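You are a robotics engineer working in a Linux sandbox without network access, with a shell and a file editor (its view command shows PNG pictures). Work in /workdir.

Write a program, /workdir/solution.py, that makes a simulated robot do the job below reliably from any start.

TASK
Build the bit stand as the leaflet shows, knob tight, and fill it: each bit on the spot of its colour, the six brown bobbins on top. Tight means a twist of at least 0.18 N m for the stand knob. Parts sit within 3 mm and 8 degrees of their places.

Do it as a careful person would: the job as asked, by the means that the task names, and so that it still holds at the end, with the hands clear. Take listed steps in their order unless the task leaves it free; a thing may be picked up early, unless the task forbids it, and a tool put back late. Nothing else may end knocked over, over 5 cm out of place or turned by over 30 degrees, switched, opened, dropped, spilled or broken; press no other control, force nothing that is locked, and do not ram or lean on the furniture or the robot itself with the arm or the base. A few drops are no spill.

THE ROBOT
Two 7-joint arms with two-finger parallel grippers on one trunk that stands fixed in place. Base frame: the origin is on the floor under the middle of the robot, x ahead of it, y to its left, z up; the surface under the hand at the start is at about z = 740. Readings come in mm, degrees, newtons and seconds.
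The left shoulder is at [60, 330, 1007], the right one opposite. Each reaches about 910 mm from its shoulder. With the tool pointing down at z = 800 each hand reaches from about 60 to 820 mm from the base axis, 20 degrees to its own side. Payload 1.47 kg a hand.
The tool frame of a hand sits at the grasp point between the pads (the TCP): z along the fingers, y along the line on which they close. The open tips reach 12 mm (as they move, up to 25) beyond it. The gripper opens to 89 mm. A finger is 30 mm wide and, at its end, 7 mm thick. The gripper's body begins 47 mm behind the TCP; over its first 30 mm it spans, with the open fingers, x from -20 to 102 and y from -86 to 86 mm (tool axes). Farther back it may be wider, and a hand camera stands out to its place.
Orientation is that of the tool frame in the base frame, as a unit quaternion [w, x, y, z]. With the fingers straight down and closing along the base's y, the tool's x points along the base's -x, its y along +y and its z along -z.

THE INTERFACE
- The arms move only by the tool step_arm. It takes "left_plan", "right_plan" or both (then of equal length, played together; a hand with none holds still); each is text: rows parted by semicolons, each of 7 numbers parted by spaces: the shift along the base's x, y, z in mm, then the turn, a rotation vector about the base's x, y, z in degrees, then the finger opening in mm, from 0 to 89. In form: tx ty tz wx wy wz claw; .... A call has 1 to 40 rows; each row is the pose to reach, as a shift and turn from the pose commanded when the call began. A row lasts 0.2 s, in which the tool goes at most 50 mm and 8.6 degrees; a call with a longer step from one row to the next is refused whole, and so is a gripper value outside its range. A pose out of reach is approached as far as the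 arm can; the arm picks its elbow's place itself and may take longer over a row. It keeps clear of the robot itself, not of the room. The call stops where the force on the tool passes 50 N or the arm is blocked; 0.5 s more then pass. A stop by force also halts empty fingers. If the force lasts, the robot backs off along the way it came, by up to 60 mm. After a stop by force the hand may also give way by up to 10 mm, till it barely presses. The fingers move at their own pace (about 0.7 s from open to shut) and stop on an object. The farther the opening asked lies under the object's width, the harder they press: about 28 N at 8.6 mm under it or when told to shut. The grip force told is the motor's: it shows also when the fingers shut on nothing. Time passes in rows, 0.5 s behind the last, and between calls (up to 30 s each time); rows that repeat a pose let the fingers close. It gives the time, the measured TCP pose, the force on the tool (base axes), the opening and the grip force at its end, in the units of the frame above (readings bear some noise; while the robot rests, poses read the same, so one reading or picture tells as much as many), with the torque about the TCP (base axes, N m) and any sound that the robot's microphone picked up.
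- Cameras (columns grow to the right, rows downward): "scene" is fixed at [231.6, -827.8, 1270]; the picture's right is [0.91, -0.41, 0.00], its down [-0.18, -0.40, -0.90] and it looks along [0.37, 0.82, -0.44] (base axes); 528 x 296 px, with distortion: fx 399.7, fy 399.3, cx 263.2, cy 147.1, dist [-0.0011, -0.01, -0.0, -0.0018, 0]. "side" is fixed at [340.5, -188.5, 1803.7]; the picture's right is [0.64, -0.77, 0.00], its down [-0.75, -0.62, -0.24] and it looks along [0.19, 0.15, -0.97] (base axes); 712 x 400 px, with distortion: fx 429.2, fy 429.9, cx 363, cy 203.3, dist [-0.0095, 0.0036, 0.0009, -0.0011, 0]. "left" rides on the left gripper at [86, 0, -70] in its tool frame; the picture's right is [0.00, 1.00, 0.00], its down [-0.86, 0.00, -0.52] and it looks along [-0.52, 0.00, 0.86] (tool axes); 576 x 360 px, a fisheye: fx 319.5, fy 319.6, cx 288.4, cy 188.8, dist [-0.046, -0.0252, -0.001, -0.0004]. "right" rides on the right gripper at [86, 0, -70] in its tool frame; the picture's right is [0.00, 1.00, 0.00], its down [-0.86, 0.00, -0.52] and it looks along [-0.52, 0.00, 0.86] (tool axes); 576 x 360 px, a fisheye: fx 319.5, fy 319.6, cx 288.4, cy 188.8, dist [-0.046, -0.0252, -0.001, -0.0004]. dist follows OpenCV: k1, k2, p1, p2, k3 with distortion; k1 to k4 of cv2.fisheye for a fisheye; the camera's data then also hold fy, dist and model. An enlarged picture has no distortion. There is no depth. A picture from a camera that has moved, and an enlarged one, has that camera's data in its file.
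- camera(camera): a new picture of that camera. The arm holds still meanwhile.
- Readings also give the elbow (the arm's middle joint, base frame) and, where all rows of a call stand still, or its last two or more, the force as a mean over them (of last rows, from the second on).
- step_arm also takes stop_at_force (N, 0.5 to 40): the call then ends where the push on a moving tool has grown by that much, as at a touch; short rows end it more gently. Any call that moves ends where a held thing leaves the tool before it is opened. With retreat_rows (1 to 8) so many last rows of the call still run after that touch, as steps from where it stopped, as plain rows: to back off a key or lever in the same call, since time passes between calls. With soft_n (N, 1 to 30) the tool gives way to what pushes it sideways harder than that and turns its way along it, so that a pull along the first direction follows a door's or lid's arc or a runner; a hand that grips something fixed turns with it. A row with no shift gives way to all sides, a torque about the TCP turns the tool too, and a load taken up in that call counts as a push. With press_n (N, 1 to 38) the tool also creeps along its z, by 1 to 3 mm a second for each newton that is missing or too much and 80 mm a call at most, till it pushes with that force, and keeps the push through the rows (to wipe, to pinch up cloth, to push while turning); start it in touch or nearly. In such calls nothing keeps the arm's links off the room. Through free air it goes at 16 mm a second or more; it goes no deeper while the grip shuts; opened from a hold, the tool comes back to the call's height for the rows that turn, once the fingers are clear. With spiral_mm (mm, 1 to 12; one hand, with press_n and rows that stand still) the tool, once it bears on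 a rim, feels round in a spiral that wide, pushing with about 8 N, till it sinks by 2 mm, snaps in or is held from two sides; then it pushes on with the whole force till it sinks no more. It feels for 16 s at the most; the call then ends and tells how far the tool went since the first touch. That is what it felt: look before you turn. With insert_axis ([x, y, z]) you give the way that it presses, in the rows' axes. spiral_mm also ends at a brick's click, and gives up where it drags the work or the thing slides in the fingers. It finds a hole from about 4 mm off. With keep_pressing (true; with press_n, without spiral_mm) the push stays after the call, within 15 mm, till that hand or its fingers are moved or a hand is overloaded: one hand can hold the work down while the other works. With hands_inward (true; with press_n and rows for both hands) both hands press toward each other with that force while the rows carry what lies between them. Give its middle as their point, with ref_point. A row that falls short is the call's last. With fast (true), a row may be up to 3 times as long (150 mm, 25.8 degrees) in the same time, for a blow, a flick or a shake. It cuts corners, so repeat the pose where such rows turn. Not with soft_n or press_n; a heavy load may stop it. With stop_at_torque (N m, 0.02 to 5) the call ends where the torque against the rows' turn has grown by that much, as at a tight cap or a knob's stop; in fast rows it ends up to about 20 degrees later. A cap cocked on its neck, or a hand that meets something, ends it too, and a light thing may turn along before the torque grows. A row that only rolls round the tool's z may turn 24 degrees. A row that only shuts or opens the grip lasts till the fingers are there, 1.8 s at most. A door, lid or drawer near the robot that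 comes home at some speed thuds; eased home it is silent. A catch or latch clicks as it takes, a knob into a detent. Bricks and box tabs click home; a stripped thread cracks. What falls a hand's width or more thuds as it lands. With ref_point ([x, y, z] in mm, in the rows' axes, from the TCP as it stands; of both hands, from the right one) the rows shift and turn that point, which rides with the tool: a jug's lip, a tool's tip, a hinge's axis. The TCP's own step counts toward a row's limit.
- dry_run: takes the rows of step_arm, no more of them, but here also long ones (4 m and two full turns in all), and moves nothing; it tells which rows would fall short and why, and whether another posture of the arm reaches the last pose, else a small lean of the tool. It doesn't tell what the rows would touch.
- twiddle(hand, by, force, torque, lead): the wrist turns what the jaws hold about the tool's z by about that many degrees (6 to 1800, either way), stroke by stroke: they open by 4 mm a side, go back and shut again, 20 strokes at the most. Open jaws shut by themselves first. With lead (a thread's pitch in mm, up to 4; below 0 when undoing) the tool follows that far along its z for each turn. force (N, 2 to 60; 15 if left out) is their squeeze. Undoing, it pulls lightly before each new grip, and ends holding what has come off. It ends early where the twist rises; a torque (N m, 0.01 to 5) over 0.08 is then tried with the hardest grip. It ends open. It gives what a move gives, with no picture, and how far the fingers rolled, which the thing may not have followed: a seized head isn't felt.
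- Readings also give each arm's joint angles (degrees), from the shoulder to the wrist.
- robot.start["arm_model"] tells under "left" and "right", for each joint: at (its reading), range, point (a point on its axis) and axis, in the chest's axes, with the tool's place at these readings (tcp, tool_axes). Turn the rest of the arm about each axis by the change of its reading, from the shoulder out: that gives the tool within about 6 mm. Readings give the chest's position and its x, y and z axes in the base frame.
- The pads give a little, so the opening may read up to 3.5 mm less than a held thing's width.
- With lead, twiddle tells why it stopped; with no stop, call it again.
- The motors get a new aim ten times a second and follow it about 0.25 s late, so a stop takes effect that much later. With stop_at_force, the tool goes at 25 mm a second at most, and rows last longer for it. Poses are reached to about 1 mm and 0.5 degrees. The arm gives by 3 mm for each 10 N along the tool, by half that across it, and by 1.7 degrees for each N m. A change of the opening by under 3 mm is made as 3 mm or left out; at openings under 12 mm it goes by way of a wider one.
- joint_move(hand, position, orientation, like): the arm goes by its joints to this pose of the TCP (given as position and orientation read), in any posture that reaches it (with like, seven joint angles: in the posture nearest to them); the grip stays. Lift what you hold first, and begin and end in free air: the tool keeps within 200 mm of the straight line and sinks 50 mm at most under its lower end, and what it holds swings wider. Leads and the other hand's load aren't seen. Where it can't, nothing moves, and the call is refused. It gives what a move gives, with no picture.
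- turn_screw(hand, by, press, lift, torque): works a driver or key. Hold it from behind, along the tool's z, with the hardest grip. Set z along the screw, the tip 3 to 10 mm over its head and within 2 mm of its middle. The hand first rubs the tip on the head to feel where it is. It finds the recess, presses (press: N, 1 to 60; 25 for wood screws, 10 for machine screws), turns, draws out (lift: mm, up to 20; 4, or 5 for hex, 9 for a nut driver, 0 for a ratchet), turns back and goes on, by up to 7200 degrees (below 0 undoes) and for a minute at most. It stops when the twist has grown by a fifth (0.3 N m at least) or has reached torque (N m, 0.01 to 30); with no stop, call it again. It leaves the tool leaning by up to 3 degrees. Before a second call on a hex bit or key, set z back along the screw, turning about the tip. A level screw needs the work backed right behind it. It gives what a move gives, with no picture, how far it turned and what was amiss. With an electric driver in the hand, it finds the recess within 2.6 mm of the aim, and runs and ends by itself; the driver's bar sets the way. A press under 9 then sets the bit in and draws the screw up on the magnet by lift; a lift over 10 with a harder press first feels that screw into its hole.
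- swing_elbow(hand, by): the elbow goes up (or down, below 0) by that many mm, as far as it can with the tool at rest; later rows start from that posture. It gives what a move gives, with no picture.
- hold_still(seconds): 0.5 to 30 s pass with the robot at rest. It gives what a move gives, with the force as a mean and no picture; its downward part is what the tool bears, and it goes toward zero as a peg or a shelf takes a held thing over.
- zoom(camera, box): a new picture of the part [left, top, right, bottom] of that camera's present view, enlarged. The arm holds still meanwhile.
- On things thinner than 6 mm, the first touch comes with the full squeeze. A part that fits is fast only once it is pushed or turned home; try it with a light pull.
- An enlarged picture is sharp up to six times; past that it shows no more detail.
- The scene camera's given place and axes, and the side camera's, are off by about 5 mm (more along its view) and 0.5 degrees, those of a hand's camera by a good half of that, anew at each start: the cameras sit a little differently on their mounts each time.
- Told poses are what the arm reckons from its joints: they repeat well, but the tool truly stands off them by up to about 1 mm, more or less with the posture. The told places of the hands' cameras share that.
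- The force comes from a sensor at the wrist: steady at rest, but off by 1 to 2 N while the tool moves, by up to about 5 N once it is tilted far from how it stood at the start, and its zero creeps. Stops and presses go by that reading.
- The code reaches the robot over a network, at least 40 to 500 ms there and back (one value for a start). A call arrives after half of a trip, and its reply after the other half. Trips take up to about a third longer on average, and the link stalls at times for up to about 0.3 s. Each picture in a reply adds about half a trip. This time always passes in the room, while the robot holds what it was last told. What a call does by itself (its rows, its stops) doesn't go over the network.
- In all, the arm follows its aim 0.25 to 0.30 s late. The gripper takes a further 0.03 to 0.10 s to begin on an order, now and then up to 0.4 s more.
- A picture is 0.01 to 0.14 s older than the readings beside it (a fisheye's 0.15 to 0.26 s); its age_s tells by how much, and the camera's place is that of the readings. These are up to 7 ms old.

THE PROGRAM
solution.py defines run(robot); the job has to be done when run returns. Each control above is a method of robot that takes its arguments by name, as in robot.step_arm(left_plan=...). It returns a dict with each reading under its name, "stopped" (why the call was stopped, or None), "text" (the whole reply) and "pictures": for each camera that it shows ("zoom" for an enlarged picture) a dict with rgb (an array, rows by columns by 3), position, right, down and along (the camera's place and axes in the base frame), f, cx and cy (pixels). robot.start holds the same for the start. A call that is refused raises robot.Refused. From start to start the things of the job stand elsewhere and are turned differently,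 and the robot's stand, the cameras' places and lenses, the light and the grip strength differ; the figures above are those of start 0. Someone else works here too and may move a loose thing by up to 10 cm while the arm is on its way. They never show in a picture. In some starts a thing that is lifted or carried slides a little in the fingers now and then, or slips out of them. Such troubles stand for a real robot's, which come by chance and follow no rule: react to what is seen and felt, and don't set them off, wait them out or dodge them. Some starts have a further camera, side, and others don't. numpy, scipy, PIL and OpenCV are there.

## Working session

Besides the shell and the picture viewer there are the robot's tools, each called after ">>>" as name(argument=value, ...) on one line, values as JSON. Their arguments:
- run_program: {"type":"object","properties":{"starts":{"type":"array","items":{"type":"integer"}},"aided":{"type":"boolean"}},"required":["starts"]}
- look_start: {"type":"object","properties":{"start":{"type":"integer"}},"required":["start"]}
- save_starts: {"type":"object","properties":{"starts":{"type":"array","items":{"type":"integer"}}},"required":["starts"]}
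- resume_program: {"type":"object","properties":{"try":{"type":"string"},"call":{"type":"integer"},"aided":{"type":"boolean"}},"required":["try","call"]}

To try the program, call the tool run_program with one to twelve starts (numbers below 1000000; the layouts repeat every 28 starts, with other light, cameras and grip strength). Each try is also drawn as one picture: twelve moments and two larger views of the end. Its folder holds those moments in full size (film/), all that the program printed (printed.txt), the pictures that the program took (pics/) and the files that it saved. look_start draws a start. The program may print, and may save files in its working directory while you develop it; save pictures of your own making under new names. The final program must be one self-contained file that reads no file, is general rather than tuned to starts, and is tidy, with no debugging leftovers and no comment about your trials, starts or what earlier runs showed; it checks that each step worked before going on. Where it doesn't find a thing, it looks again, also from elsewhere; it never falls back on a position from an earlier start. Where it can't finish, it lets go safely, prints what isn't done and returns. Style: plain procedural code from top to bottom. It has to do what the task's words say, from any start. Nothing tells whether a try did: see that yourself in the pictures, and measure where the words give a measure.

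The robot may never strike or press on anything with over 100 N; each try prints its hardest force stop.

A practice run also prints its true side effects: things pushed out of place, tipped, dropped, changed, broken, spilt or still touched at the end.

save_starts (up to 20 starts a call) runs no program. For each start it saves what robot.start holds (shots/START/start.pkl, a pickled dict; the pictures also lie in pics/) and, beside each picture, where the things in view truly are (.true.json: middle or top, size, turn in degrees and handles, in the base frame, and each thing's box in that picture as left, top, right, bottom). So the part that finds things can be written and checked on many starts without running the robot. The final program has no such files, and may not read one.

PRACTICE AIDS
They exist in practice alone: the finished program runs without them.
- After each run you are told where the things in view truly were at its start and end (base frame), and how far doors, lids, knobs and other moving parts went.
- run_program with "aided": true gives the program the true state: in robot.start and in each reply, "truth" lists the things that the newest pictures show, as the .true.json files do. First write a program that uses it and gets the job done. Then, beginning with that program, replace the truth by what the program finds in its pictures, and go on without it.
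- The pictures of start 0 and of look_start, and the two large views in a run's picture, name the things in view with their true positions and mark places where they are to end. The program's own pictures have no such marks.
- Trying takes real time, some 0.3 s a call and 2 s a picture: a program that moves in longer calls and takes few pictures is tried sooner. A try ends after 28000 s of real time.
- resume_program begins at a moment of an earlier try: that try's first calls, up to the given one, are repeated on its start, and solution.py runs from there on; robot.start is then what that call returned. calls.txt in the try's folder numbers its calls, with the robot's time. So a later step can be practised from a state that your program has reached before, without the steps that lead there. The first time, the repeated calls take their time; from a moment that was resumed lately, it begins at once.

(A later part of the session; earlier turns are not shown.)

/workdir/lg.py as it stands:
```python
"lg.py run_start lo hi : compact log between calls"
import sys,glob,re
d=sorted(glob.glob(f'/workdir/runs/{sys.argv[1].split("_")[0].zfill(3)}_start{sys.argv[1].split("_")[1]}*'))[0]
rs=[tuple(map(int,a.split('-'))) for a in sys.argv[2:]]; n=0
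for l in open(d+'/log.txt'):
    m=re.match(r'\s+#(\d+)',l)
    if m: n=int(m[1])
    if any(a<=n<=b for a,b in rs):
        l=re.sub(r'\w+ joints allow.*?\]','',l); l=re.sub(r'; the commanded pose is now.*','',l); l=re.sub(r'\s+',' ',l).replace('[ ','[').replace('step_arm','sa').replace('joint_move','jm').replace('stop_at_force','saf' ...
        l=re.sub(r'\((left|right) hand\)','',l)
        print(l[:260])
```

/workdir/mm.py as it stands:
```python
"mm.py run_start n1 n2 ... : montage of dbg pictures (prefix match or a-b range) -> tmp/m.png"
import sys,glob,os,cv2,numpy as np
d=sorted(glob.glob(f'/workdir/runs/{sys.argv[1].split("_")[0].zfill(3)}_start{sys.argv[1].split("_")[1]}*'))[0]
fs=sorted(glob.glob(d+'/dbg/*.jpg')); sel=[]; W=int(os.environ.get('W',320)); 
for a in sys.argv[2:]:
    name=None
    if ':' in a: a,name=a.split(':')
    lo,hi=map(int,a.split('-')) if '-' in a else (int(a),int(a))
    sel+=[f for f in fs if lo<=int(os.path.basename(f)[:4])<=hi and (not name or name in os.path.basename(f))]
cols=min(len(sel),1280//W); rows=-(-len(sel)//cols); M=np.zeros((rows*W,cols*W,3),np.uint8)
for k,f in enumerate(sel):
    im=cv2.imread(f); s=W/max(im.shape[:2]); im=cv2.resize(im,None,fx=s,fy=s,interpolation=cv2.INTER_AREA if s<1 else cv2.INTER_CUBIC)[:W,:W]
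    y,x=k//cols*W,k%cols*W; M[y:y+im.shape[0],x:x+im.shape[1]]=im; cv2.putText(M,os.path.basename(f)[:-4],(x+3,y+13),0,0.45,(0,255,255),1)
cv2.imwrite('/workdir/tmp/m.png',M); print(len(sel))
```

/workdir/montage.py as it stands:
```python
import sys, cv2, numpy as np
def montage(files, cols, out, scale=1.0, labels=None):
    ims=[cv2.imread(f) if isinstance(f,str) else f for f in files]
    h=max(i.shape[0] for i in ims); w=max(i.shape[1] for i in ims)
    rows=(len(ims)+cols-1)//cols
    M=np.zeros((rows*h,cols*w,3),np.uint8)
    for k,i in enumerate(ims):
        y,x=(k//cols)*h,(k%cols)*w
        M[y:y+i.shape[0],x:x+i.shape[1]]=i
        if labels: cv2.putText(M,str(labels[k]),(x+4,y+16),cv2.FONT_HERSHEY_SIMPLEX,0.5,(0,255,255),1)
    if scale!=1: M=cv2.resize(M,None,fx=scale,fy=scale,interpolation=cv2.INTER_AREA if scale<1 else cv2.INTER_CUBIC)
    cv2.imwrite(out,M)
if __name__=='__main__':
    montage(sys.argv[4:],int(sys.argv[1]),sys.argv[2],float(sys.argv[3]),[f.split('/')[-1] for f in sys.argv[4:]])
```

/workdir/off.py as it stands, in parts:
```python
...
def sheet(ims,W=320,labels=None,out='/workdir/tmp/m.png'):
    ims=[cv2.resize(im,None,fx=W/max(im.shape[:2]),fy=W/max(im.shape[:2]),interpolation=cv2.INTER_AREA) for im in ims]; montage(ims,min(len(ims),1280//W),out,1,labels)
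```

```bash
cd /workdir; python lg.py 24_17 735-790 | grep -v " jm \|fit check" | cut -c1-220; echo; python lg.py 24_22 735-800 | grep -v " jm \|fit check" | cut -c1-220
```

```text
 #738 sa l1 {'saf': 4} t1419 p[690.3 -23.6 832.3] w11.2 g21.1 F[0.4 -1. 0. ] M-0.07 J[19 61 5 50 24 68 85] 
 grip <kind=white p=[-11.12 -0.07 18.96] R=[-0.43 -0.01 -0.9 ] lean=25 station=0.00 hand=left> 
 tip [0. 0. 0.] 
 fit sight_stand n[736, 740] d[0.02 -0.08 0.28] t[0. 0. 0.02] s0.77 
 fit sight_mouth n[740] d[-0.15 -0. 0.08] t[0. 0. 0.] s0.80 
 #741 sa l1 t1421 p[690.6 -23.2 831.7] w11.2 g20.5 F[0.1 -0.8 0.5] M-0.06 J[20 63 4 45 23 71 87] 
 #742 sa l34 {'saf': 9, 'soft_n': 1.5} t1429 p[690.5 -23.1 817.6] w11.2 g20.7 F[0.3 -0.5 0.3] M-0.04 J[20 64 4 46 23 70 86] 
 sunk [0.37 -0.66 9.76] 
 #743 sa l8 {'saf': 9, 'soft_n': 1.5} t1431 p[691.4 -23.2 814. ] w11.5 g20.3 F[-1.4 0.5 6.3] M-0.13 J[20 66 5 44 23 71 86] 
 sunk [-0.09 -0.37 13.23] 
 fit sight_mouth n[745] d[0.14 0.13 -0.36] t[0. 0. 0.] s0.61 
 beside False 
 #746 sa l3 t1434 p[691.6 -23.2 814. ] w18.5 g0.2 F[0.5 -0.6 0.2] M-0.08 J[20 65 5 44 23 71 86] 
 #747 sa l1 t1435 p[690.7 -23.1 834. ] w18.5 g0.0 F[0.5 -0.8 0.2] M-0.08 J[20 64 5 44 23 72 87] 
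 #748 sa l1 t1436 p[691.6 -23.2 838.8] w18.5 g0.1 F[0.1 -0.3 0.6] M-0.04 J[20 64 5 43 23 73 88] 
 seat white (array([0.22, 0.31, -0.1 ]), 0.74) 
 #751 sa l6 t1439 p[656.8 -9.3 974.9] w18.5 g0.0 F[0.3 -0.5 0.1] M-0.07 J[19 46 5 52 23 81 91] 
=== spacer call 751 t1439 real 1745 cpu 86 
 stock 1.1s spacer57@477,-233,765/1.0 
 plan_fitting 0.9s <kind=spacer p=[477.33 -232.99 765.49] R=[-0. 0. 1.] score=0.57> [[left, right], [right, <kind=spacer p=[-6. 0. 17.] R=[-0.42 0. -0.91] lean=25 station=0.00>, [473.08 -221.05 778.31], z[0.14 -0.4 -0.9 
 #760 sa r3 t1456 p[423.8 -163.6 974.6] w34.6 g0.1 F[-1.2 -0.4 0. ] M0.18 J[42 -12 4 136 -46 69 115] 
 #762 sa r6 {'saf': 5} t1468 p[472.8 -220.4 810.7] w34.6 g0.0 F[-1.5 -0.1 -0.1] M0.13 J[28 10 -4 135 -37 44 -57] 
 fit hover_over n[764] d[-1.59 3.54 0. ] t[0.66 1.32 -0.01] s0.58 
 fit hover_over n[764] d[0. 0.03 0. ] t[0.01 0.05 0. ] s0.57 
 plan_fitting 0.9s <kind=spacer p=[475.74 -229.42 765.49] R=[0.02 -0.01 1. ] score=0.57> [[left, right], [right, <kind=spacer p=[-6. 0. 17.] R=[-0.42 0. -0.91] lean=25 station=0.00>, [488.13 -233.14 778.05], z[-0.43 0.13
 #765 sa r6 t1472 p[472.6 -220.8 975. ] w34.6 g0.2 F[-1.5 -0.4 -0.3] M0.15 J[28 -7 -1 125 -27 68 -71] 
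 #766 sa r3 t1473 p[472.9 -220.7 974.8] w34.6 g0.1 F[-1. -0.3 0. ] M0.12 J[28 -6 -1 125 -27 68 -71] 
 #768 sa r6 {'saf': 5} t1483 p[487.5 -232.4 809.9] w34.6 g0.1 F[-1.4 -0.2 0. ] M0.01 J[7 25 1 110 11 70 18] 
 fit hover_over n[770] d[4.02 -3.27 0. ] t[0.39 1.82 -0.03] s0.43 
 fit hover_over n[770] d[-0.21 0.03 0. ] t[-0.03 0.28 0.01] s0.42 
 plan_fitting 0.9s <kind=spacer p=[479.56 -232.66 765.49] R=[0.06 -0.01 1. ] score=0.57> [[left, right], [right, <kind=spacer p=[-6. 0. 17.] R=[-0.42 0. -0.91] lean=25 station=0.00>, [492.62 -235.57 777.57], z[-0.47 0.1 
 #771 sa r6 t1487 p[487.5 -232.4 974.4] w34.6 g0.1 F[-1.4 0.1 -0.7] M0.03 J[6 14 1 98 10 93 22] 
 #772 sa r3 t1489 p[487.8 -232.4 974.6] w34.6 g0.1 F[-1.3 -0.5 -0.1] M0.0 J[6 14 1 97 10 93 22] 
 #774 sa r6 {'saf': 5} t1497 p[492.4 -235.8 810.5] w34.6 g0.0 F[-1.4 -0.4 0.1] M0.01 J[6 28 1 106 9 74 16] 
 fit hover_over n[776] d[1.88 -0.34 0. ] t[-0.19 -4.52 -0.05] s0.49 
 fit hover_over n[776] d[0.02 0. 0. ] t[-0.1 0.01 -0. ] s0.49 
 #777 sa r1 t1499 p[494. -235.4 810.6] w34.6 g0.0 F[-1.6 -0.3 -0.3] M0.02 J[7 25 1 110 9 68 16] 
 #778 sa r12 {'saf': 3} t1502 p[493.9 -236.2 778.3] w34.6 g0.0 F[-1.4 -0.2 0.1] M0.01 J[7 28 1 111 9 64 15] 
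 #779 sa r3 t1504 p[493.7 -236.2 778.3] w28.3 g20.9 F[-1.3 -0.2 -0.2] M0.02 J[7 28 1 112 9 63 15] 
 #780 sa r2 t1505 p[493.7 -236.1 827.8] w28.3 g20.6 F[-1.6 -0.3 -1. ] M0.01 J[7 23 1 110 9 70 16] 
 grip <kind=spacer p=[-10.09 -0.06 20.44] R=[-0.4 -0.01 -0.92] lean=25 station=0.00 hand=right> 
 #783 sa r6 t1508 p[493.5 -236.2 975.9] w28.3 g20.7 F[-1.3 -0.4 -0.1] M0.01 J[6 13 1 98 8 92 19] 
 #785 sa r6 {'saf': 5} t1514 p[665.8 -60.5 918.7] w28.3 g20.7 F[-1.4 -0.1 -0.2] M-0.04 J[16 31 3 88 24 50 110] 
 #788 sa r2 t1516 p[593.5 -42.8 919. ] w28.3 g21.3 F[-1.1 -0.3 -0.3] M-0.01 J[20 19 4 106 25 42 111] 
 fit find_rod n[787, 790] d[0.04 0.97 -2.75] t[0. 0. 0.] s0.57 

 #736 sa r1 t1362 p[617.6 -38.4 921.4] w29.5 g27.8 F[0. 0.4 0.4] M-0.02 J[27 34 1 78 0 68 50] 
 grip <kind=knob p=[0.2 0.1 13.16] R=[-0. -0. -1.] lean=0 station=0.00 hand=right> 
 #739 sa r1 t1364 p[617.2 -38.2 911.7] w29.5 g27.6 F[-0.4 0.6 0.1] M-0.03 J[27 34 1 79 0 67 50] 
 #740 sa r1 t1365 p[618.2 -38.7 908.8] w29.5 g28.1 F[0.2 0.2 0.1] M-0.02 J[27 34 1 79 0 67 50] 
 #741 sa r10 {'saf': 3} t1366 p[617.6 -39.2 903.1] w29.5 g27.5 F[-1.2 0.5 -0.3] M-0.02 J[27 34 1 80 0 66 50] STOP row 5 : touch; the commanded pose now lies on the row's line, as far along as the tool got 
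 #742 sa l3 t1368 p[450. 495.1 1014.4] w0.0 g22.7 F[0.1 -0.4 0.5] M-0.01 J[-34 -5 -2 116 25 79 63] 
 #744 sa l6 {'saf': 5} t1376 p[617.2 173.4 859.8] w0.0 g22.6 F[0.5 -0.6 0.9] M-0.08 J[-10 34 8 102 62 68 -41] 
 #745 sa l4 {'saf': 4} t1382 p[617.7 59.5 794.3] w0.0 g22.9 F[0.5 -0.8 1. ] M-0.09 J[-1 44 13 99 70 55 -44] 
 #746 sa l5 {'saf': 3} t1383 p[618. 59.9 787.3] w0.0 g22.4 F[0.6 -0.7 1.3] M-0.1 J[-1 45 13 99 70 54 -44] STOP row 5 : touch; the commanded pose now lies on the row's line, as far along as the tool got 
 #747 sa l4 {'press_n': 14, 'insert_axis': [0, 0, -1], 'keep_pressing': True} t1385 p[618.1 60. 787. ] w0.0 g22.8 F[-5.5 3.5 15.1] M-0.15 J[-1 45 14 98 70 55 -45] 
 #748 twiddle r {'by': 1800, 'force': 15, 'torque': 0.26, 'lead': 1.5} t1446 p[618.3 -39.6 900.3] w44.0 g0.0 F[-0.4 0.7 0.5] M-0.03 J[42 36 -20 80 12 66 164] fingers rolled: 1020.0|strokes: 7 
 seat knob (array([0.44, 0.5 , 4.33]), 0.67) 
 #751 sa r1 t1448 p[618.7 -40.2 897.9] w44.5 g0.2 F[-0.7 0.5 0.3] M-0.02 J[42 36 -20 80 12 66 164] 
 #752 twiddle r {'by': 1800, 'force': 15, 'torque': 0.26, 'lead': 1.5} t1508 p[618.1 -40.5 893.6] w44.0 g0.1 F[-0.4 0.5 0.4] M-0.02 J[42 37 -20 80 13 66 164] fingers rolled: 900.0|strokes: 6 
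 seat knob (array([0.41, 0.83, 1.41]), 0.7) 
 #755 sa r1 t1510 p[618.1 -40.5 893.6] w44.0 g0.1 F[-0.4 0.6 0.3] M-0.03 J[42 37 -20 80 13 66 164] 
 #756 twiddle r {'by': 1800, 'force': 15, 'torque': 0.26, 'lead': 1.5} t1553 p[618.3 -40.2 893.9] w43.5 g0.1 F[-0.4 0.4 0.2] M-0.03 J[21 35 9 80 -5 65 10] STOP the twist at the wrist rose to the torque asked for fingers 
 #757 twiddle r {'by': 1800, 'force': 15, 'torque': 0.26, 'lead': 1.5} t1565 p[618.7 -40.3 894.6] w42.5 g0.1 F[-0.2 0.3 0.3] M-0.03 J[21 35 8 80 -5 65 12] STOP the twist at the wrist rose to the torque asked for fingers 
 #758 sa l1 t1566 p[619. 59.3 786.9] w0.0 g22.0 F[2.1 -1.2 5.1] M-0.04 J[-1 45 14 98 70 54 -45] 
 #759 sa l1 t1567 p[617.7 60.1 790.2] w0.0 g23.0 F[0.2 -0.7 0.6] M-0.04 J[-1 44 14 99 70 54 -44] 
 #760 sa l4 t1569 p[617.7 172.8 859.8] w0.0 g22.1 F[0.3 -0.6 0.7] M-0.06 J[-11 34 9 102 62 68 -41] 
 #761 sa l6 t1571 p[617.5 172.5 975.1] w0.0 g22.8 F[0.5 -0.8 0.1] M-0.08 J[-12 24 9 100 59 75 -30] 
 #763 sa r1 t1574 p[617.7 -40. 919.3] w42.5 g0.1 F[-0.4 0.6 0.2] M-0.03 J[21 34 8 78 -5 68 12] 
 seat knob None 
 #766 sa r6 t1577 p[618.6 -39.6 974.5] w42.5 g0.0 F[-0.6 0.5 0.1] M-0.03 J[22 33 9 70 -5 77 12] 
knob: the knob is not right in its place 
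 #767 sa r3 t1579 p[618.6 -39.7 974.6] w88.5 g0.0 F[-0.6 0.3 0. ] M-0.03 J[22 33 9 70 -5 77 12] 
 fit find_base n[770, 773] d[0.2 -0.57 0. ] t[0. 0. -0.25] s0.57 
 fit find_base n[770, 773] d[-0.02 -0.01 0. ] t[0. 0. -0.02] s0.80 
 fit find_stand n[770, 773] d[-0.24 0.18 -0.15] t[0. 0. -0.14] s0.65 
=== knob call 773 t1586 real 2511 cpu 87 
 seat knob (array([-0.51, -0.57, -0.05]), 0.73) 
=== brown bobbin call 779 t1594 real 2524 cpu 87 
 stock 0.4s brown81@680,-255,760/0.0 brown81@750,-215,756/-0.0 brown67@665,-172,760/-0.0 
 plan_fitting 0.5s <kind=brown p=[749.67 -215.49 755.51] R=[0.83 0.56 -0.01] score=0.81> [[left, right], None] 
 plan_shifting 0.7s [right, <kind=brown p=[9. 0. 20.] R=[-0.97 0. 0.26] lean=105 station=0.00>, [752.7 -213.43 777.13], z[0.21 0.14 -0.97]] 
 #786 sa r3 t1605 p[679.1 -181.8 980.9] w18.0 g0.1 F[-0.7 0.2 0.1] M-0.04 J[20 13 -5 113 -32 23 28] 
 #788 sa r6 {'saf': 5} t1616 p[752.7 -213.4 809.2] w18.0 g0.0 F[-0.2 0.3 0.2] M-0.04 J[8 47 0 79 10 41 147] 
 fit hover_over n[790] d[-0.18 -0.12 0. ] t[0.13 -0.19 0.17] s0.80 
 fit hover_over n[790] d[-0. -0. 0.] t[-0. 0. -0.] s0.80 
 #791 sa r1 t1618 p[752.7 -213.5 809.3] w18.0 g0.0 F[-0.1 0.4 0.2] M-0.04 J[8 47 0 79 10 41 147] 
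 #792 sa r12 {'saf': 3} t1621 p[752.8 -213.5 777.2] w18.0 g0.1 F[-0.3 0.5 0.7] M-0.05 J[8 50 0 79 10 38 147] STOP row 12 : touch; the commanded pose now lies on the row's line, as far along as the tool got 
 #793 sa r3 t1623 p[752.7 -213.5 777.1] w12.8 g27.9 F[-0.5 0.5 0.2] M-0.05 J[8 50 0 79 10 38 147] 
 #794 sa r2 t1624 p[751.7 -213.3 827.1] w12.8 g28.0 F[-0.2 0.1 -0.1] M-0.04 J[9 45 -1 79 10 43 148] 
 grip <kind=brown p=[9.03 0.13 19.71] R=[-0.96 -0.01 0.27] lean=105 station=0.00 hand=right> 
 #797 sa r6 t1627 p[751.8 -213.8 974. ] w12.5 g28.0 F[0.1 0.3 -0.7] M-0.05 J[9 38 -3 67 9 63 150] 
 #799 sa r6 {'saf': 5} t1638 p[562. -215.7 792. ] w12.5 g28.0 F[-0.2 0.3 0.1] M-0.03 J[6 29 2 107 12 55 40] 
 #800 sa r9 {'saf': 2} t1641 p[562.4 -216.1 777.4] w12.5 g27.8 F[-0.4 0.4 0.5] M-0.04 J[6 31 2 107 13 53 39] STOP row 9 : touch; the commanded pose now lies on the row's line, as far along as the tool got 
```

```bash
cd /workdir; W=320 python mm.py 24_17 280-296 416 447 755-782 805-808; grep "cal " runs/024_start*/log.txt | cut -c1-140
```

```text
13
runs/024_start14/log.txt:   cal right [-1.91 -3.19  2.35  0.08 -0.21 -0.01] [ 0.15 -0.28] 770.7802743880341
runs/024_start14/log.txt:   cal left [ 2.37 -0.94 -3.39 -0.25  0.14  0.12] [ 0.11 -0.23] 770.002884523498
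runs/024_start15/log.txt:   cal right [-0.64 -1.98 -0.34  0.2   0.12  0.03] [ 0.12 -0.22] 770.7589550274444
runs/024_start15/log.txt:   cal left [ 1.66  0.43 -0.31  0.06  0.13  0.11] [ 0.11 -0.21] 771.0091492056442
runs/024_start16/log.txt:   cal right [-5.81  0.59  3.67  0.28  0.37  0.12] [ 0.15 -0.23] 771.0314272556626
runs/024_start16/log.txt:   cal left [ 3.72 -0.81 -3.31  0.18  0.06  0.07] [ 0.15 -0.25] 769.9068986148221
runs/024_start17/log.txt:   cal right [ 3.43  1.52 -2.72 -0.08  0.05  0.1 ] [ 0.14 -0.23] 769.02120655341
runs/024_start17/log.txt:   cal left [-1.85  2.21 -1.59 -0.07  0.13 -0.1 ] [ 0.16 -0.24] 769.3730518446264
runs/024_start18/log.txt:   cal right [-0.22 -2.7   1.44  0.09  0.    0.25] [ 0.11 -0.2 ] 770.596354252991
runs/024_start18/log.txt:   cal left [ 1.29  1.65 -1.26 -0.08 -0.14 -0.05] [ 0.08 -0.19] 770.3183847025668
runs/024_start19/log.txt:   cal right [-0.98 -1.36 -2.26  0.05 -0.18  0.04] [ 0.16 -0.27] 770.8992479411346
runs/024_start19/log.txt:   cal left [-0.94 -0.98 -0.11 -0.04 -0.05 -0.21] [ 0.11 -0.26] 769.701013305865
runs/024_start20/log.txt:   cal right [ 2.73  0.88  2.37 -0.34  0.04  0.2 ] [ 0.09 -0.26] 770.0645656980535
runs/024_start20/log.txt:   cal left [-1.41  2.8  -0.15 -0.36 -0.05  0.12] [ 0.16 -0.29] 769.913842762996
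runs/024_start21/log.txt:   cal right [-0.41 -2.75 -1.09 -0.02  0.22  0.28] [ 0.16 -0.29] 771.9124783274552
runs/024_start21/log.txt:   cal left [-1.23 -2.18  0.68 -0.19  0.37 -0.09] [ 0.13 -0.25] 770.7788610026969
runs/024_start22/log.txt:   cal right [ 5.2  -2.63 -3.31 -0.2  -0.31  0.19] [ 0.2  -0.29] 769.8081823731003
runs/024_start22/log.txt:   cal left [ 3.38  2.91 -4.79  0.04  0.31 -0.31] [ 0.18 -0.28] 770.2101996886295
runs/024_start23/log.txt:   cal right [ 2.4   0.52 -4.82  0.19  0.14 -0.07] [ 0.17 -0.28] 770.0045869663004
runs/024_start23/log.txt:   cal left [-2.11 -0.3   1.45  0.03  0.04 -0.04] [ 0.11 -0.22] 770.5253920353259
runs/024_start24/log.txt:   cal right [-1.63  1.12  4.31 -0.31  0.16  0.41] [ 0.16 -0.25] 770.1968295860829
runs/024_start24/log.txt:   cal left [ 0.31 -0.52 -3.71  0.08  0.21  0.14] [ 0.15 -0.27] 770.069227103665
runs/024_start25/log.txt:   cal right [ 2.23 -1.71 -3.33  0.1  -0.04  0.07] [ 0.17 -0.26] 770.3957408181572
runs/024_start25/log.txt:   cal right [ 2.51 -1.53 -3.23  0.1  -0.14  0.17] [ 0.16 -0.26] 770.5420258585275
runs/024_start25/log.txt:   cal right [ 1.96 -1.4  -3.09  0.14 -0.01  0.21] [ 0.16 -0.27] 770.0877050563843
runs/024_start25/log.txt:   cal right [ 2.15 -1.43 -3.15  0.13 -0.07  0.2 ] [ 0.17 -0.26] 769.9672752089976
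runs/024_start25/log.txt:   cal right [ 2.53 -1.47 -3.29  0.12 -0.13  0.19] [ 0.16 -0.26] 770.3558548156849
runs/024_start25/log.txt:   cal left [ 0.48 -2.64 -4.95 -0.1  -0.07 -0.05] [ 0.19 -0.25] 769.668658250193
```

View /workdir/tmp/m.png

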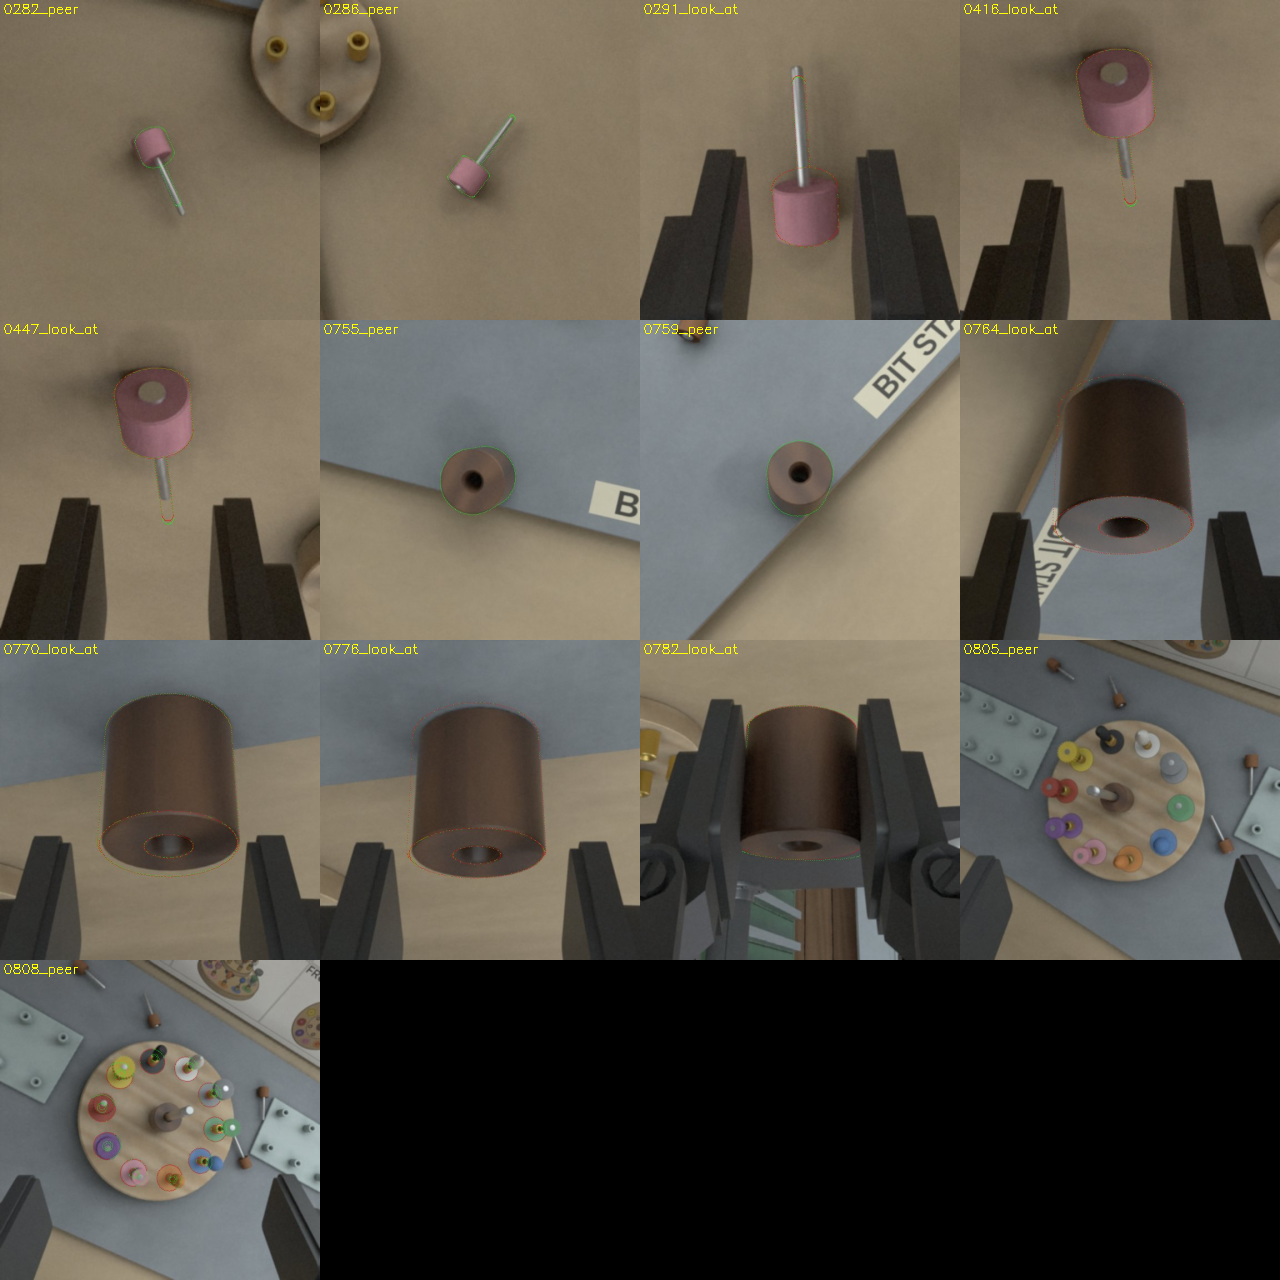

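```bash
cd /workdir; python lg.py 24_24 1165-1335 | grep -v " jm \|fit check\|fit hover" | cut -c1-220 | grep "twiddle\|press_n\|find_base\|find_stand\|sight_stand\|===\|grip <\|: \|seat" | head -70
```

```text
 grip <kind=knob p=[-0.02 -0.01 14.02] R=[0. -0.01 -1. ] lean=0 station=0.00 hand=right> 
 #1173 sa r10 {'saf': 3} t2179 p[619.7 -40.1 904.2] w29.4 g27.4 F[-0.1 0.8 -0.2] M-0.02 J[28 34 0 80 0 66 50] STOP row 6 : touch; the commanded pose now lies on the row's line, as far along as the tool got 
 #1176 sa l6 {'saf': 5} t2189 p[496.3 131.5 858.8] w0.0 g21.0 F[0.3 0.2 0.5] M-0.03 J[17 3 -2 147 120 40 120] 
 #1177 sa l4 {'saf': 4} t2195 p[561.1 39.6 794.2] w0.0 g20.8 F[0.2 0.1 0. ] M-0.01 J[22 27 1 126 135 37 112] 
 #1178 sa l5 {'saf': 3} t2197 p[561.1 40.2 786.6] w0.0 g21.0 F[0.4 -0.2 0.8] M0.03 J[22 28 1 125 135 38 111] STOP row 5 : touch; the commanded pose now lies on the row's line, as far along as the tool got 
 #1179 sa l4 {'press_n': 14, 'insert_axis': [0, 0, -1], 'keep_pressing': True} t2198 p[561.9 39.6 786.2] w0.0 g21.1 F[-5.1 3. 14.8] M-0.04 J[22 28 1 125 136 39 110] 
 #1180 twiddle r {'by': 1800, 'force': 15, 'torque': 0.26, 'lead': 1.5} t2261 p[619.9 -40.3 903.2] w43.5 g0.1 F[0.3 0. -0.2] M-0.01 J[42 36 -20 80 12 66 164] fingers rolled: 1020.0|strokes: 7 
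 seat knob (array([1.44, -0.3 , 5.15]), 0.66) 
 #1184 twiddle r {'by': 1800, 'force': 15, 'torque': 0.26, 'lead': 1.5} t2324 p[621.1 -40.4 897.6] w42.2 g0.1 F[0.4 -0.2 0.1] M-0.01 J[42 37 -20 79 13 67 163] fingers rolled: 900.0|strokes: 6 
 seat knob (array([0.67, -0.47, 1.81]), 0.7) 
 #1188 twiddle r {'by': 1800, 'force': 15, 'torque': 0.26, 'lead': 1.5} t2371 p[620.6 -40.6 896.3] w42.9 g0.1 F[0.7 -0.2 0.3] M-0.01 J[21 35 9 80 -6 65 5] STOP the twist at the wrist rose to the torque asked for fingers 
 #1189 twiddle r {'by': 1800, 'force': 15, 'torque': 0.26, 'lead': 1.5} t2383 p[619.9 -40. 897.6] w42.9 g0.1 F[0.7 -0.3 0.4] M-0.01 J[21 35 9 80 -6 65 7] STOP the twist at the wrist rose to the torque asked for fingers r
 seat knob (array([1.52, -1.74, 0.77]), 0.67) 
 fit find_base n[1202, 1205] d[0.22 0.19 0. ] t[0. 0. -0.05] s0.56 
 fit find_base n[1202, 1205] d[-0.03 0. 0. ] t[0. 0. 0.01] s0.80 
 fit find_stand n[1202, 1205] d[0.24 0.19 0.41] t[0. 0. 0.52] s0.79 
=== brown bobbin call 1205 t2405 real 3541 cpu 155 
 #1215 sa r6 {'saf': 5} t2429 p[755.1 -221.9 806.8] w17.6 g0.0 F[2.1 -0.6 0.2] M0.27 J[-15 54 15 81 66 52 -123] 
 #1219 sa r12 {'saf': 3} t2435 p[755.3 -220.6 775.1] w17.6 g0.0 F[2.2 -0.7 0.1] M0.29 J[-14 58 15 79 66 50 -124] 
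 grip <kind=brown p=[-11.43 -0.18 19.98] R=[0.51 0. 0.86] lean=-150 station=0.00 hand=right> 
 #1226 sa r6 {'saf': 5} t2452 p[571.2 -261.5 789.7] w12.5 g28.0 F[1.8 -1.5 0.1] M0.1 J[-16 54 8 78 36 92 -143] 
 #1227 sa r9 {'saf': 2} t2454 p[571.8 -261.2 776. ] w12.5 g27.6 F[1.5 -1.1 0.9] M0.07 J[-15 55 6 78 36 92 -144] STOP row 9 : touch; the commanded pose now lies on the row's line, as far along as the tool got 
=== brown bobbin call 1229 t2458 real 3609 cpu 157 
 #1240 sa r6 {'saf': 5} t2482 p[559.2 -240.9 804.6] w17.9 g0.0 F[1.3 0.9 0.8] M-0.22 J[35 32 -2 119 -75 68 148] 
 #1244 sa r12 {'saf': 3} t2488 p[559.7 -241.3 773.8] w17.9 g0.0 F[1.2 0.9 0.9] M-0.19 J[35 37 -2 116 -74 68 151] 
 grip <kind=brown p=[-11.91 0.05 19.33] R=[-0.42 -0. -0.91] lean=25 station=0.00 hand=right> 
 #1252 sa r6 {'saf': 5} t2502 p[668.3 -57.2 913.8] w12.5 g28.1 F[1.5 -1.2 0.2] M0.01 J[14 59 6 38 18 93 67] 
 grip <kind=brown p=[-11.88 -0.15 19.36] R=[-0.43 -0. -0.9 ] lean=25 station=0.00 hand=right> 
 fit sight_stand n[1254] d[-0.25 0.48 0.6 ] t[0. 0. -0.22] s0.70 
 #1257 sa r1 {'saf': 4} t2508 p[667.8 -55.4 878. ] w12.5 g27.5 F[1.1 -0.9 0. ] M0.0 J[14 58 6 45 18 87 65] 
 grip <kind=brown p=[-11.88 -0.03 19.36] R=[-0.42 0. -0.91] lean=25 station=0.00 hand=right> 
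 fit sight_stand n[1254, 1259] d[-0.3 0.13 -0.07] t[0. 0. -0.06] s0.64 
 #1260 sa r36 {'saf': 9, 'soft_n': 1.5} t2518 p[667.6 -54.9 865.4] w12.5 g28.0 F[1.1 -0.8 0.1] M0.01 J[14 58 6 47 18 85 64] 
 #1261 sa r10 {'saf': 9, 'soft_n': 1.5} t2520 p[667.8 -54.9 859.5] w12.5 g28.3 F[0.8 -1.1 1.5] M0.02 J[14 58 6 48 18 84 64] STOP row 10 : touch; the commanded pose now lies on the row's line, as far along as the tool got
 seat brown (array([0.36, -0.29, -0.28]), 0.84) 
=== brown bobbin call 1268 t2528 real 3705 cpu 159 
 #1278 sa r6 {'saf': 5} t2551 p[742.8 -359. 807.2] w18.2 g0.1 F[1.6 0.5 0.6] M-0.11 J[22 48 -25 114 5 -31 20] 
 #1282 sa r12 {'saf': 3} t2556 p[742.6 -358.4 776.2] w18.2 g0.1 F[1.9 0.5 0.8] M-0.09 J[21 52 -24 112 6 -33 21] 
 grip <kind=brown p=[-11.81 -0.23 19.99] R=[-0.57 -0.01 -0.82] lean=35 station=0.00 hand=right> 
 #1290 sa r6 {'saf': 5} t2570 p[623.6 3.7 910.6] w12.5 g28.1 F[1.1 0.2 0.6] M-0.09 J[46 38 -6 78 -34 66 -79] 
 grip <kind=brown p=[-13.22 -0.25 21.62] R=[-0.61 -0.02 -0.8 ] lean=35 station=0.00 hand=right> 
 fit sight_stand n[1292] d[0.47 -0.11 0.89] t[0. 0. 0.67] s0.76 
 #1294 sa r1 {'saf': 4} t2574 p[622.5 5.4 874.3] w12.5 g28.2 F[1.1 0.3 0.6] M-0.1 J[47 41 -7 80 -37 63 -75] 
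 grip <kind=brown p=[-13.25 -0.25 21.59] R=[-0.61 -0.01 -0.79] lean=35 station=0.00 hand=right> 
 fit sight_stand n[1292, 1296] d[-0.01 0.23 0.43] t[0. 0. -0.53] s0.72 
 #1298 sa r34 {'saf': 9, 'soft_n': 1.5} t2585 p[621.5 6.5 859.4] w12.5 g27.7 F[1. 0.4 0.7] M-0.1 J[49 43 -9 80 -40 63 -72] 
 #1299 sa r9 {'saf': 9, 'soft_n': 1.5} t2587 p[621.8 6.7 855.4] w12.5 g27.8 F[-1. -0.4 8.4] M-0.17 J[50 44 -9 80 -41 63 -71] 
 grip <kind=brown p=[-13.1 -0.16 21.75] R=[-0.66 -0.02 -0.75] lean=35 station=0.00 hand=right> 
 fit sight_stand n[1305] d[-2.8 -0.19 0.98] t[0. 0. -1.55] s0.18 
brown bobbin: the stand is not where it was 
 fit find_base n[1311, 1314] d[0.52 0.52 0. ] t[0. 0. -0.81] s0.53 
 fit find_base n[1311, 1314] d[-0.03 0. 0. ] t[0. 0. -0.] s0.77 
 fit find_stand n[1311, 1314] d[0.39 -0.12 0.63] t[0. 0. -0.04] s0.77 
brown bobbin: the brown bobbin cannot be fitted as it is held 
 #1316 sa r6 {'saf': 5} t2616 p[531.5 -124. 795. ] w12.5 g27.5 F[-0.3 0.4 3.4] M-0.18 J[44 32 -4 111 -54 62 138] 
 #1317 sa r9 {'saf': 2} t2618 p[531.5 -124.1 793.5] w12.5 g28.0 F[0.9 0.8 0.5] M-0.14 J[44 32 -4 112 -54 62 138] STOP row 3 : touch; the commanded pose now lies on the row's line, as far along as the tool got 
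 #1320 sa r6 {'saf': 5} t2629 p[531.8 -214. 795.1] w12.5 g27.3 F[0.7 0.7 0.4] M-0.11 J[33 24 -2 124 -64 55 140] 
 #1321 sa r9 {'saf': 2} t2630 p[531.8 -214.4 792.5] w12.5 g28.2 F[0.9 0.8 1.1] M-0.14 J[33 25 -2 124 -64 55 140] STOP row 3 : touch; the commanded pose now lies on the row's line, as far along as the tool got 
 #1324 sa r6 {'saf': 5} t2642 p[539.9 -304. 794.2] w12.5 g28.3 F[0.4 0.1 0.5] M-0.04 J[22 43 -5 90 -28 86 148] 
 #1325 sa r9 {'saf': 2} t2643 p[539.7 -303.9 792.5] w12.5 g28.2 F[0.4 0. 0.5] M-0.06 J[22 44 -5 90 -28 86 149] STOP row 3 : touch; the commanded pose now lies on the row's line, as far along as the tool got 
setting it down as it is: the brown part cannot be put down as it is held 
 #1328 sa r6 {'saf': 5} t2652 p[386.5 -311.7 870. ] w12.5 g28.0 F[0.2 0.2 0.3] M-0.03 J[23 11 0 126 -28 85 156] 
 #1329 sa r12 {'saf': 2} t2657 p[386.3 -311.3 782. ] w12.5 g28.1 F[0.3 0.1 0.5] M-0.04 J[23 23 0 127 -30 74 161] STOP row 10 : touch; the commanded pose now lies on the row's line, as far along as the tool got 
=== brown bobbin call 1331 t2660 real 3894 cpu 162 
```

```bash
cd /workdir; python lg.py 24_24 1294-1306 | cut -c1-220; W=320 python mm.py 24_24 1292-1314
```

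```text
 #1294 sa r1 {'saf': 4} t2574 p[622.5 5.4 874.3] w12.5 g28.2 F[1.1 0.3 0.6] M-0.1 J[47 41 -7 80 -37 63 -75] 
 fit check_grip n[1296] d[0. -0. 0.04] t[0.07 0.24 -0.6 ] s0.75 
 fit check_grip n[1296] d[0.11 -0.12 0.02] t[0.16 0.27 0. ] s0.75 
 grip <kind=brown p=[-13.25 -0.25 21.59] R=[-0.61 -0.01 -0.79] lean=35 station=0.00 hand=right> 
 tip [1.55 0.01 -1.26] 
 fit sight_stand n[1292, 1296] d[-0.01 0.23 0.43] t[0. 0. -0.53] s0.72 
 fit sight_mouth n[1296] d[-0.09 -0.52 0.77] t[0. 0. 0.] s0.78 
 #1297 sa r1 t2577 p[621.6 6.5 872.7] w12.5 g27.8 F[1.3 0.4 0.3] M-0.12 J[50 42 -9 80 -40 64 -72] 
 #1298 sa r34 {'saf': 9, 'soft_n': 1.5} t2585 p[621.5 6.5 859.4] w12.5 g27.7 F[1. 0.4 0.7] M-0.1 J[49 43 -9 80 -40 63 -72] 
 sunk [0.79 -0.64 9.13] 
 #1299 sa r9 {'saf': 9, 'soft_n': 1.5} t2587 p[621.8 6.7 855.4] w12.5 g27.8 F[-1. -0.4 8.4] M-0.17 J[50 44 -9 80 -41 63 -71] 
 sunk [0.24 -0.72 12.97] 
 fit sight_mouth n[1301] d[-0.04 0.22 -1.12] t[0. 0. 0.] s0.67 
 beside True 
 #1302 sa r2 t2590 p[620.8 6.2 905.4] w12.8 g27.7 F[1.4 0.5 -4.6] M-0.15 J[49 40 -8 79 -40 67 -75] 
 #1303 sa r1 t2591 p[622.3 6.7 910.7] w12.8 g27.7 F[1.2 0.5 -4.6] M-0.12 J[49 40 -8 78 -39 68 -75] 
 fit side_view n[1306] d[-0.57 -0.21 0.08] t[0. 0. 0.] s0.39 
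 fit check_grip n[1305] d[0.06 0.06 -0.23] t[0.54 -0.06 0.1 ] s0.67 
 fit check_grip n[1305] d[-1.19 1.37 -0.01] t[-0.76 -1.21 0.01] s0.68 
 fit check_grip n[1306] d[-0.65 0.62 -1.01] t[3.53 3.53 -0.11] s0.43 
 fit check_grip n[1305, 1306] d[-0.1 0.24 0.83] t[-0.02 0.36 0.03] s0.57 
 grip <kind=brown p=[-13.1 -0.16 21.75] R=[-0.66 -0.02 -0.75] lean=35 station=0.00 hand=right> 
 fit sight_stand n[1305] d[-2.8 -0.19 0.98] t[0. 0. -1.55] s0.18 
brown bobbin: the stand is not where it was 
8
```

View /workdir/tmp/m.png

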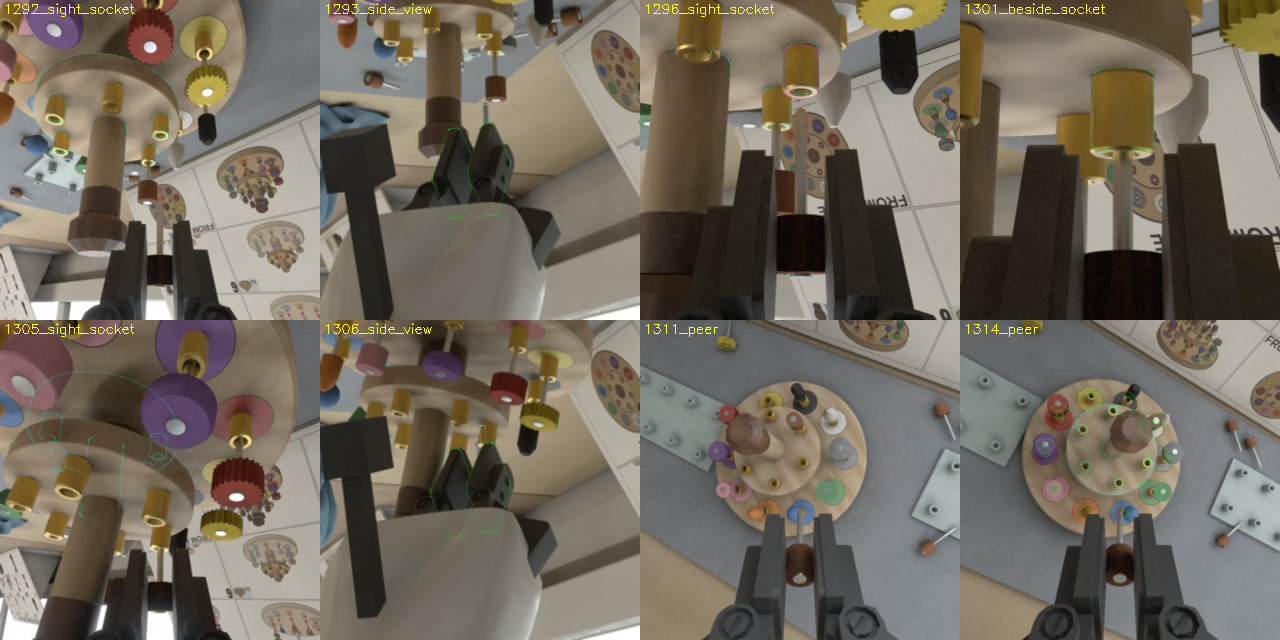

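```bash
cd /workdir; for r in 021 022 023 024; do for d in runs/${r}_start*; do a=$(grep -c "beside True" $d/log.txt); b=$(grep -c "beside False" $d/log.txt); [ $a -gt 0 ] && echo -n "$(basename $d):$a/$b "; done; echo; done
cat > t59.py <<'E'
from off import *
ims=[];lab=[]
for d in sorted(glob.glob('runs/02[234]_start*')):
    L=open(d+'/log.txt').read().split('\n'); k=0
    for i,l in enumerate(L):
        if 'beside True' in l:
            k+=1
            if k>3: break
            n=max(int(m[1]) for x in L[max(0,i-6):i] for m in [re.match(r'\s+#(\d+)',x)] if m)+2
            f=glob.glob(f'{d}/dbg/{n:04d}*')
            F=[re.search(r'F\[(.*?)\]',x)[1].split()[-1] for x in L[i+1:i+2]]
            if f: ims.append(cv2.imread(f[0])); lab.append(f'{d[6:8]}_{d[14:]} {n} F{F[0]}')
sheet(ims,256,lab)
E
python t59.py
```

```text
022_start29:1/16 022_start31:2/16 022_start32:3/17 022_start35:6/16 022_start39:2/10 

024_start15:27/16 024_start16:5/11 024_start17:1/16 024_start20:1/16 024_start24:1/17 grep: runs/023_start*/log.txt: No such file or directory
grep: runs/023_start*/log.txt: No such file or directory
bash: [: -gt: unary operator expected
```

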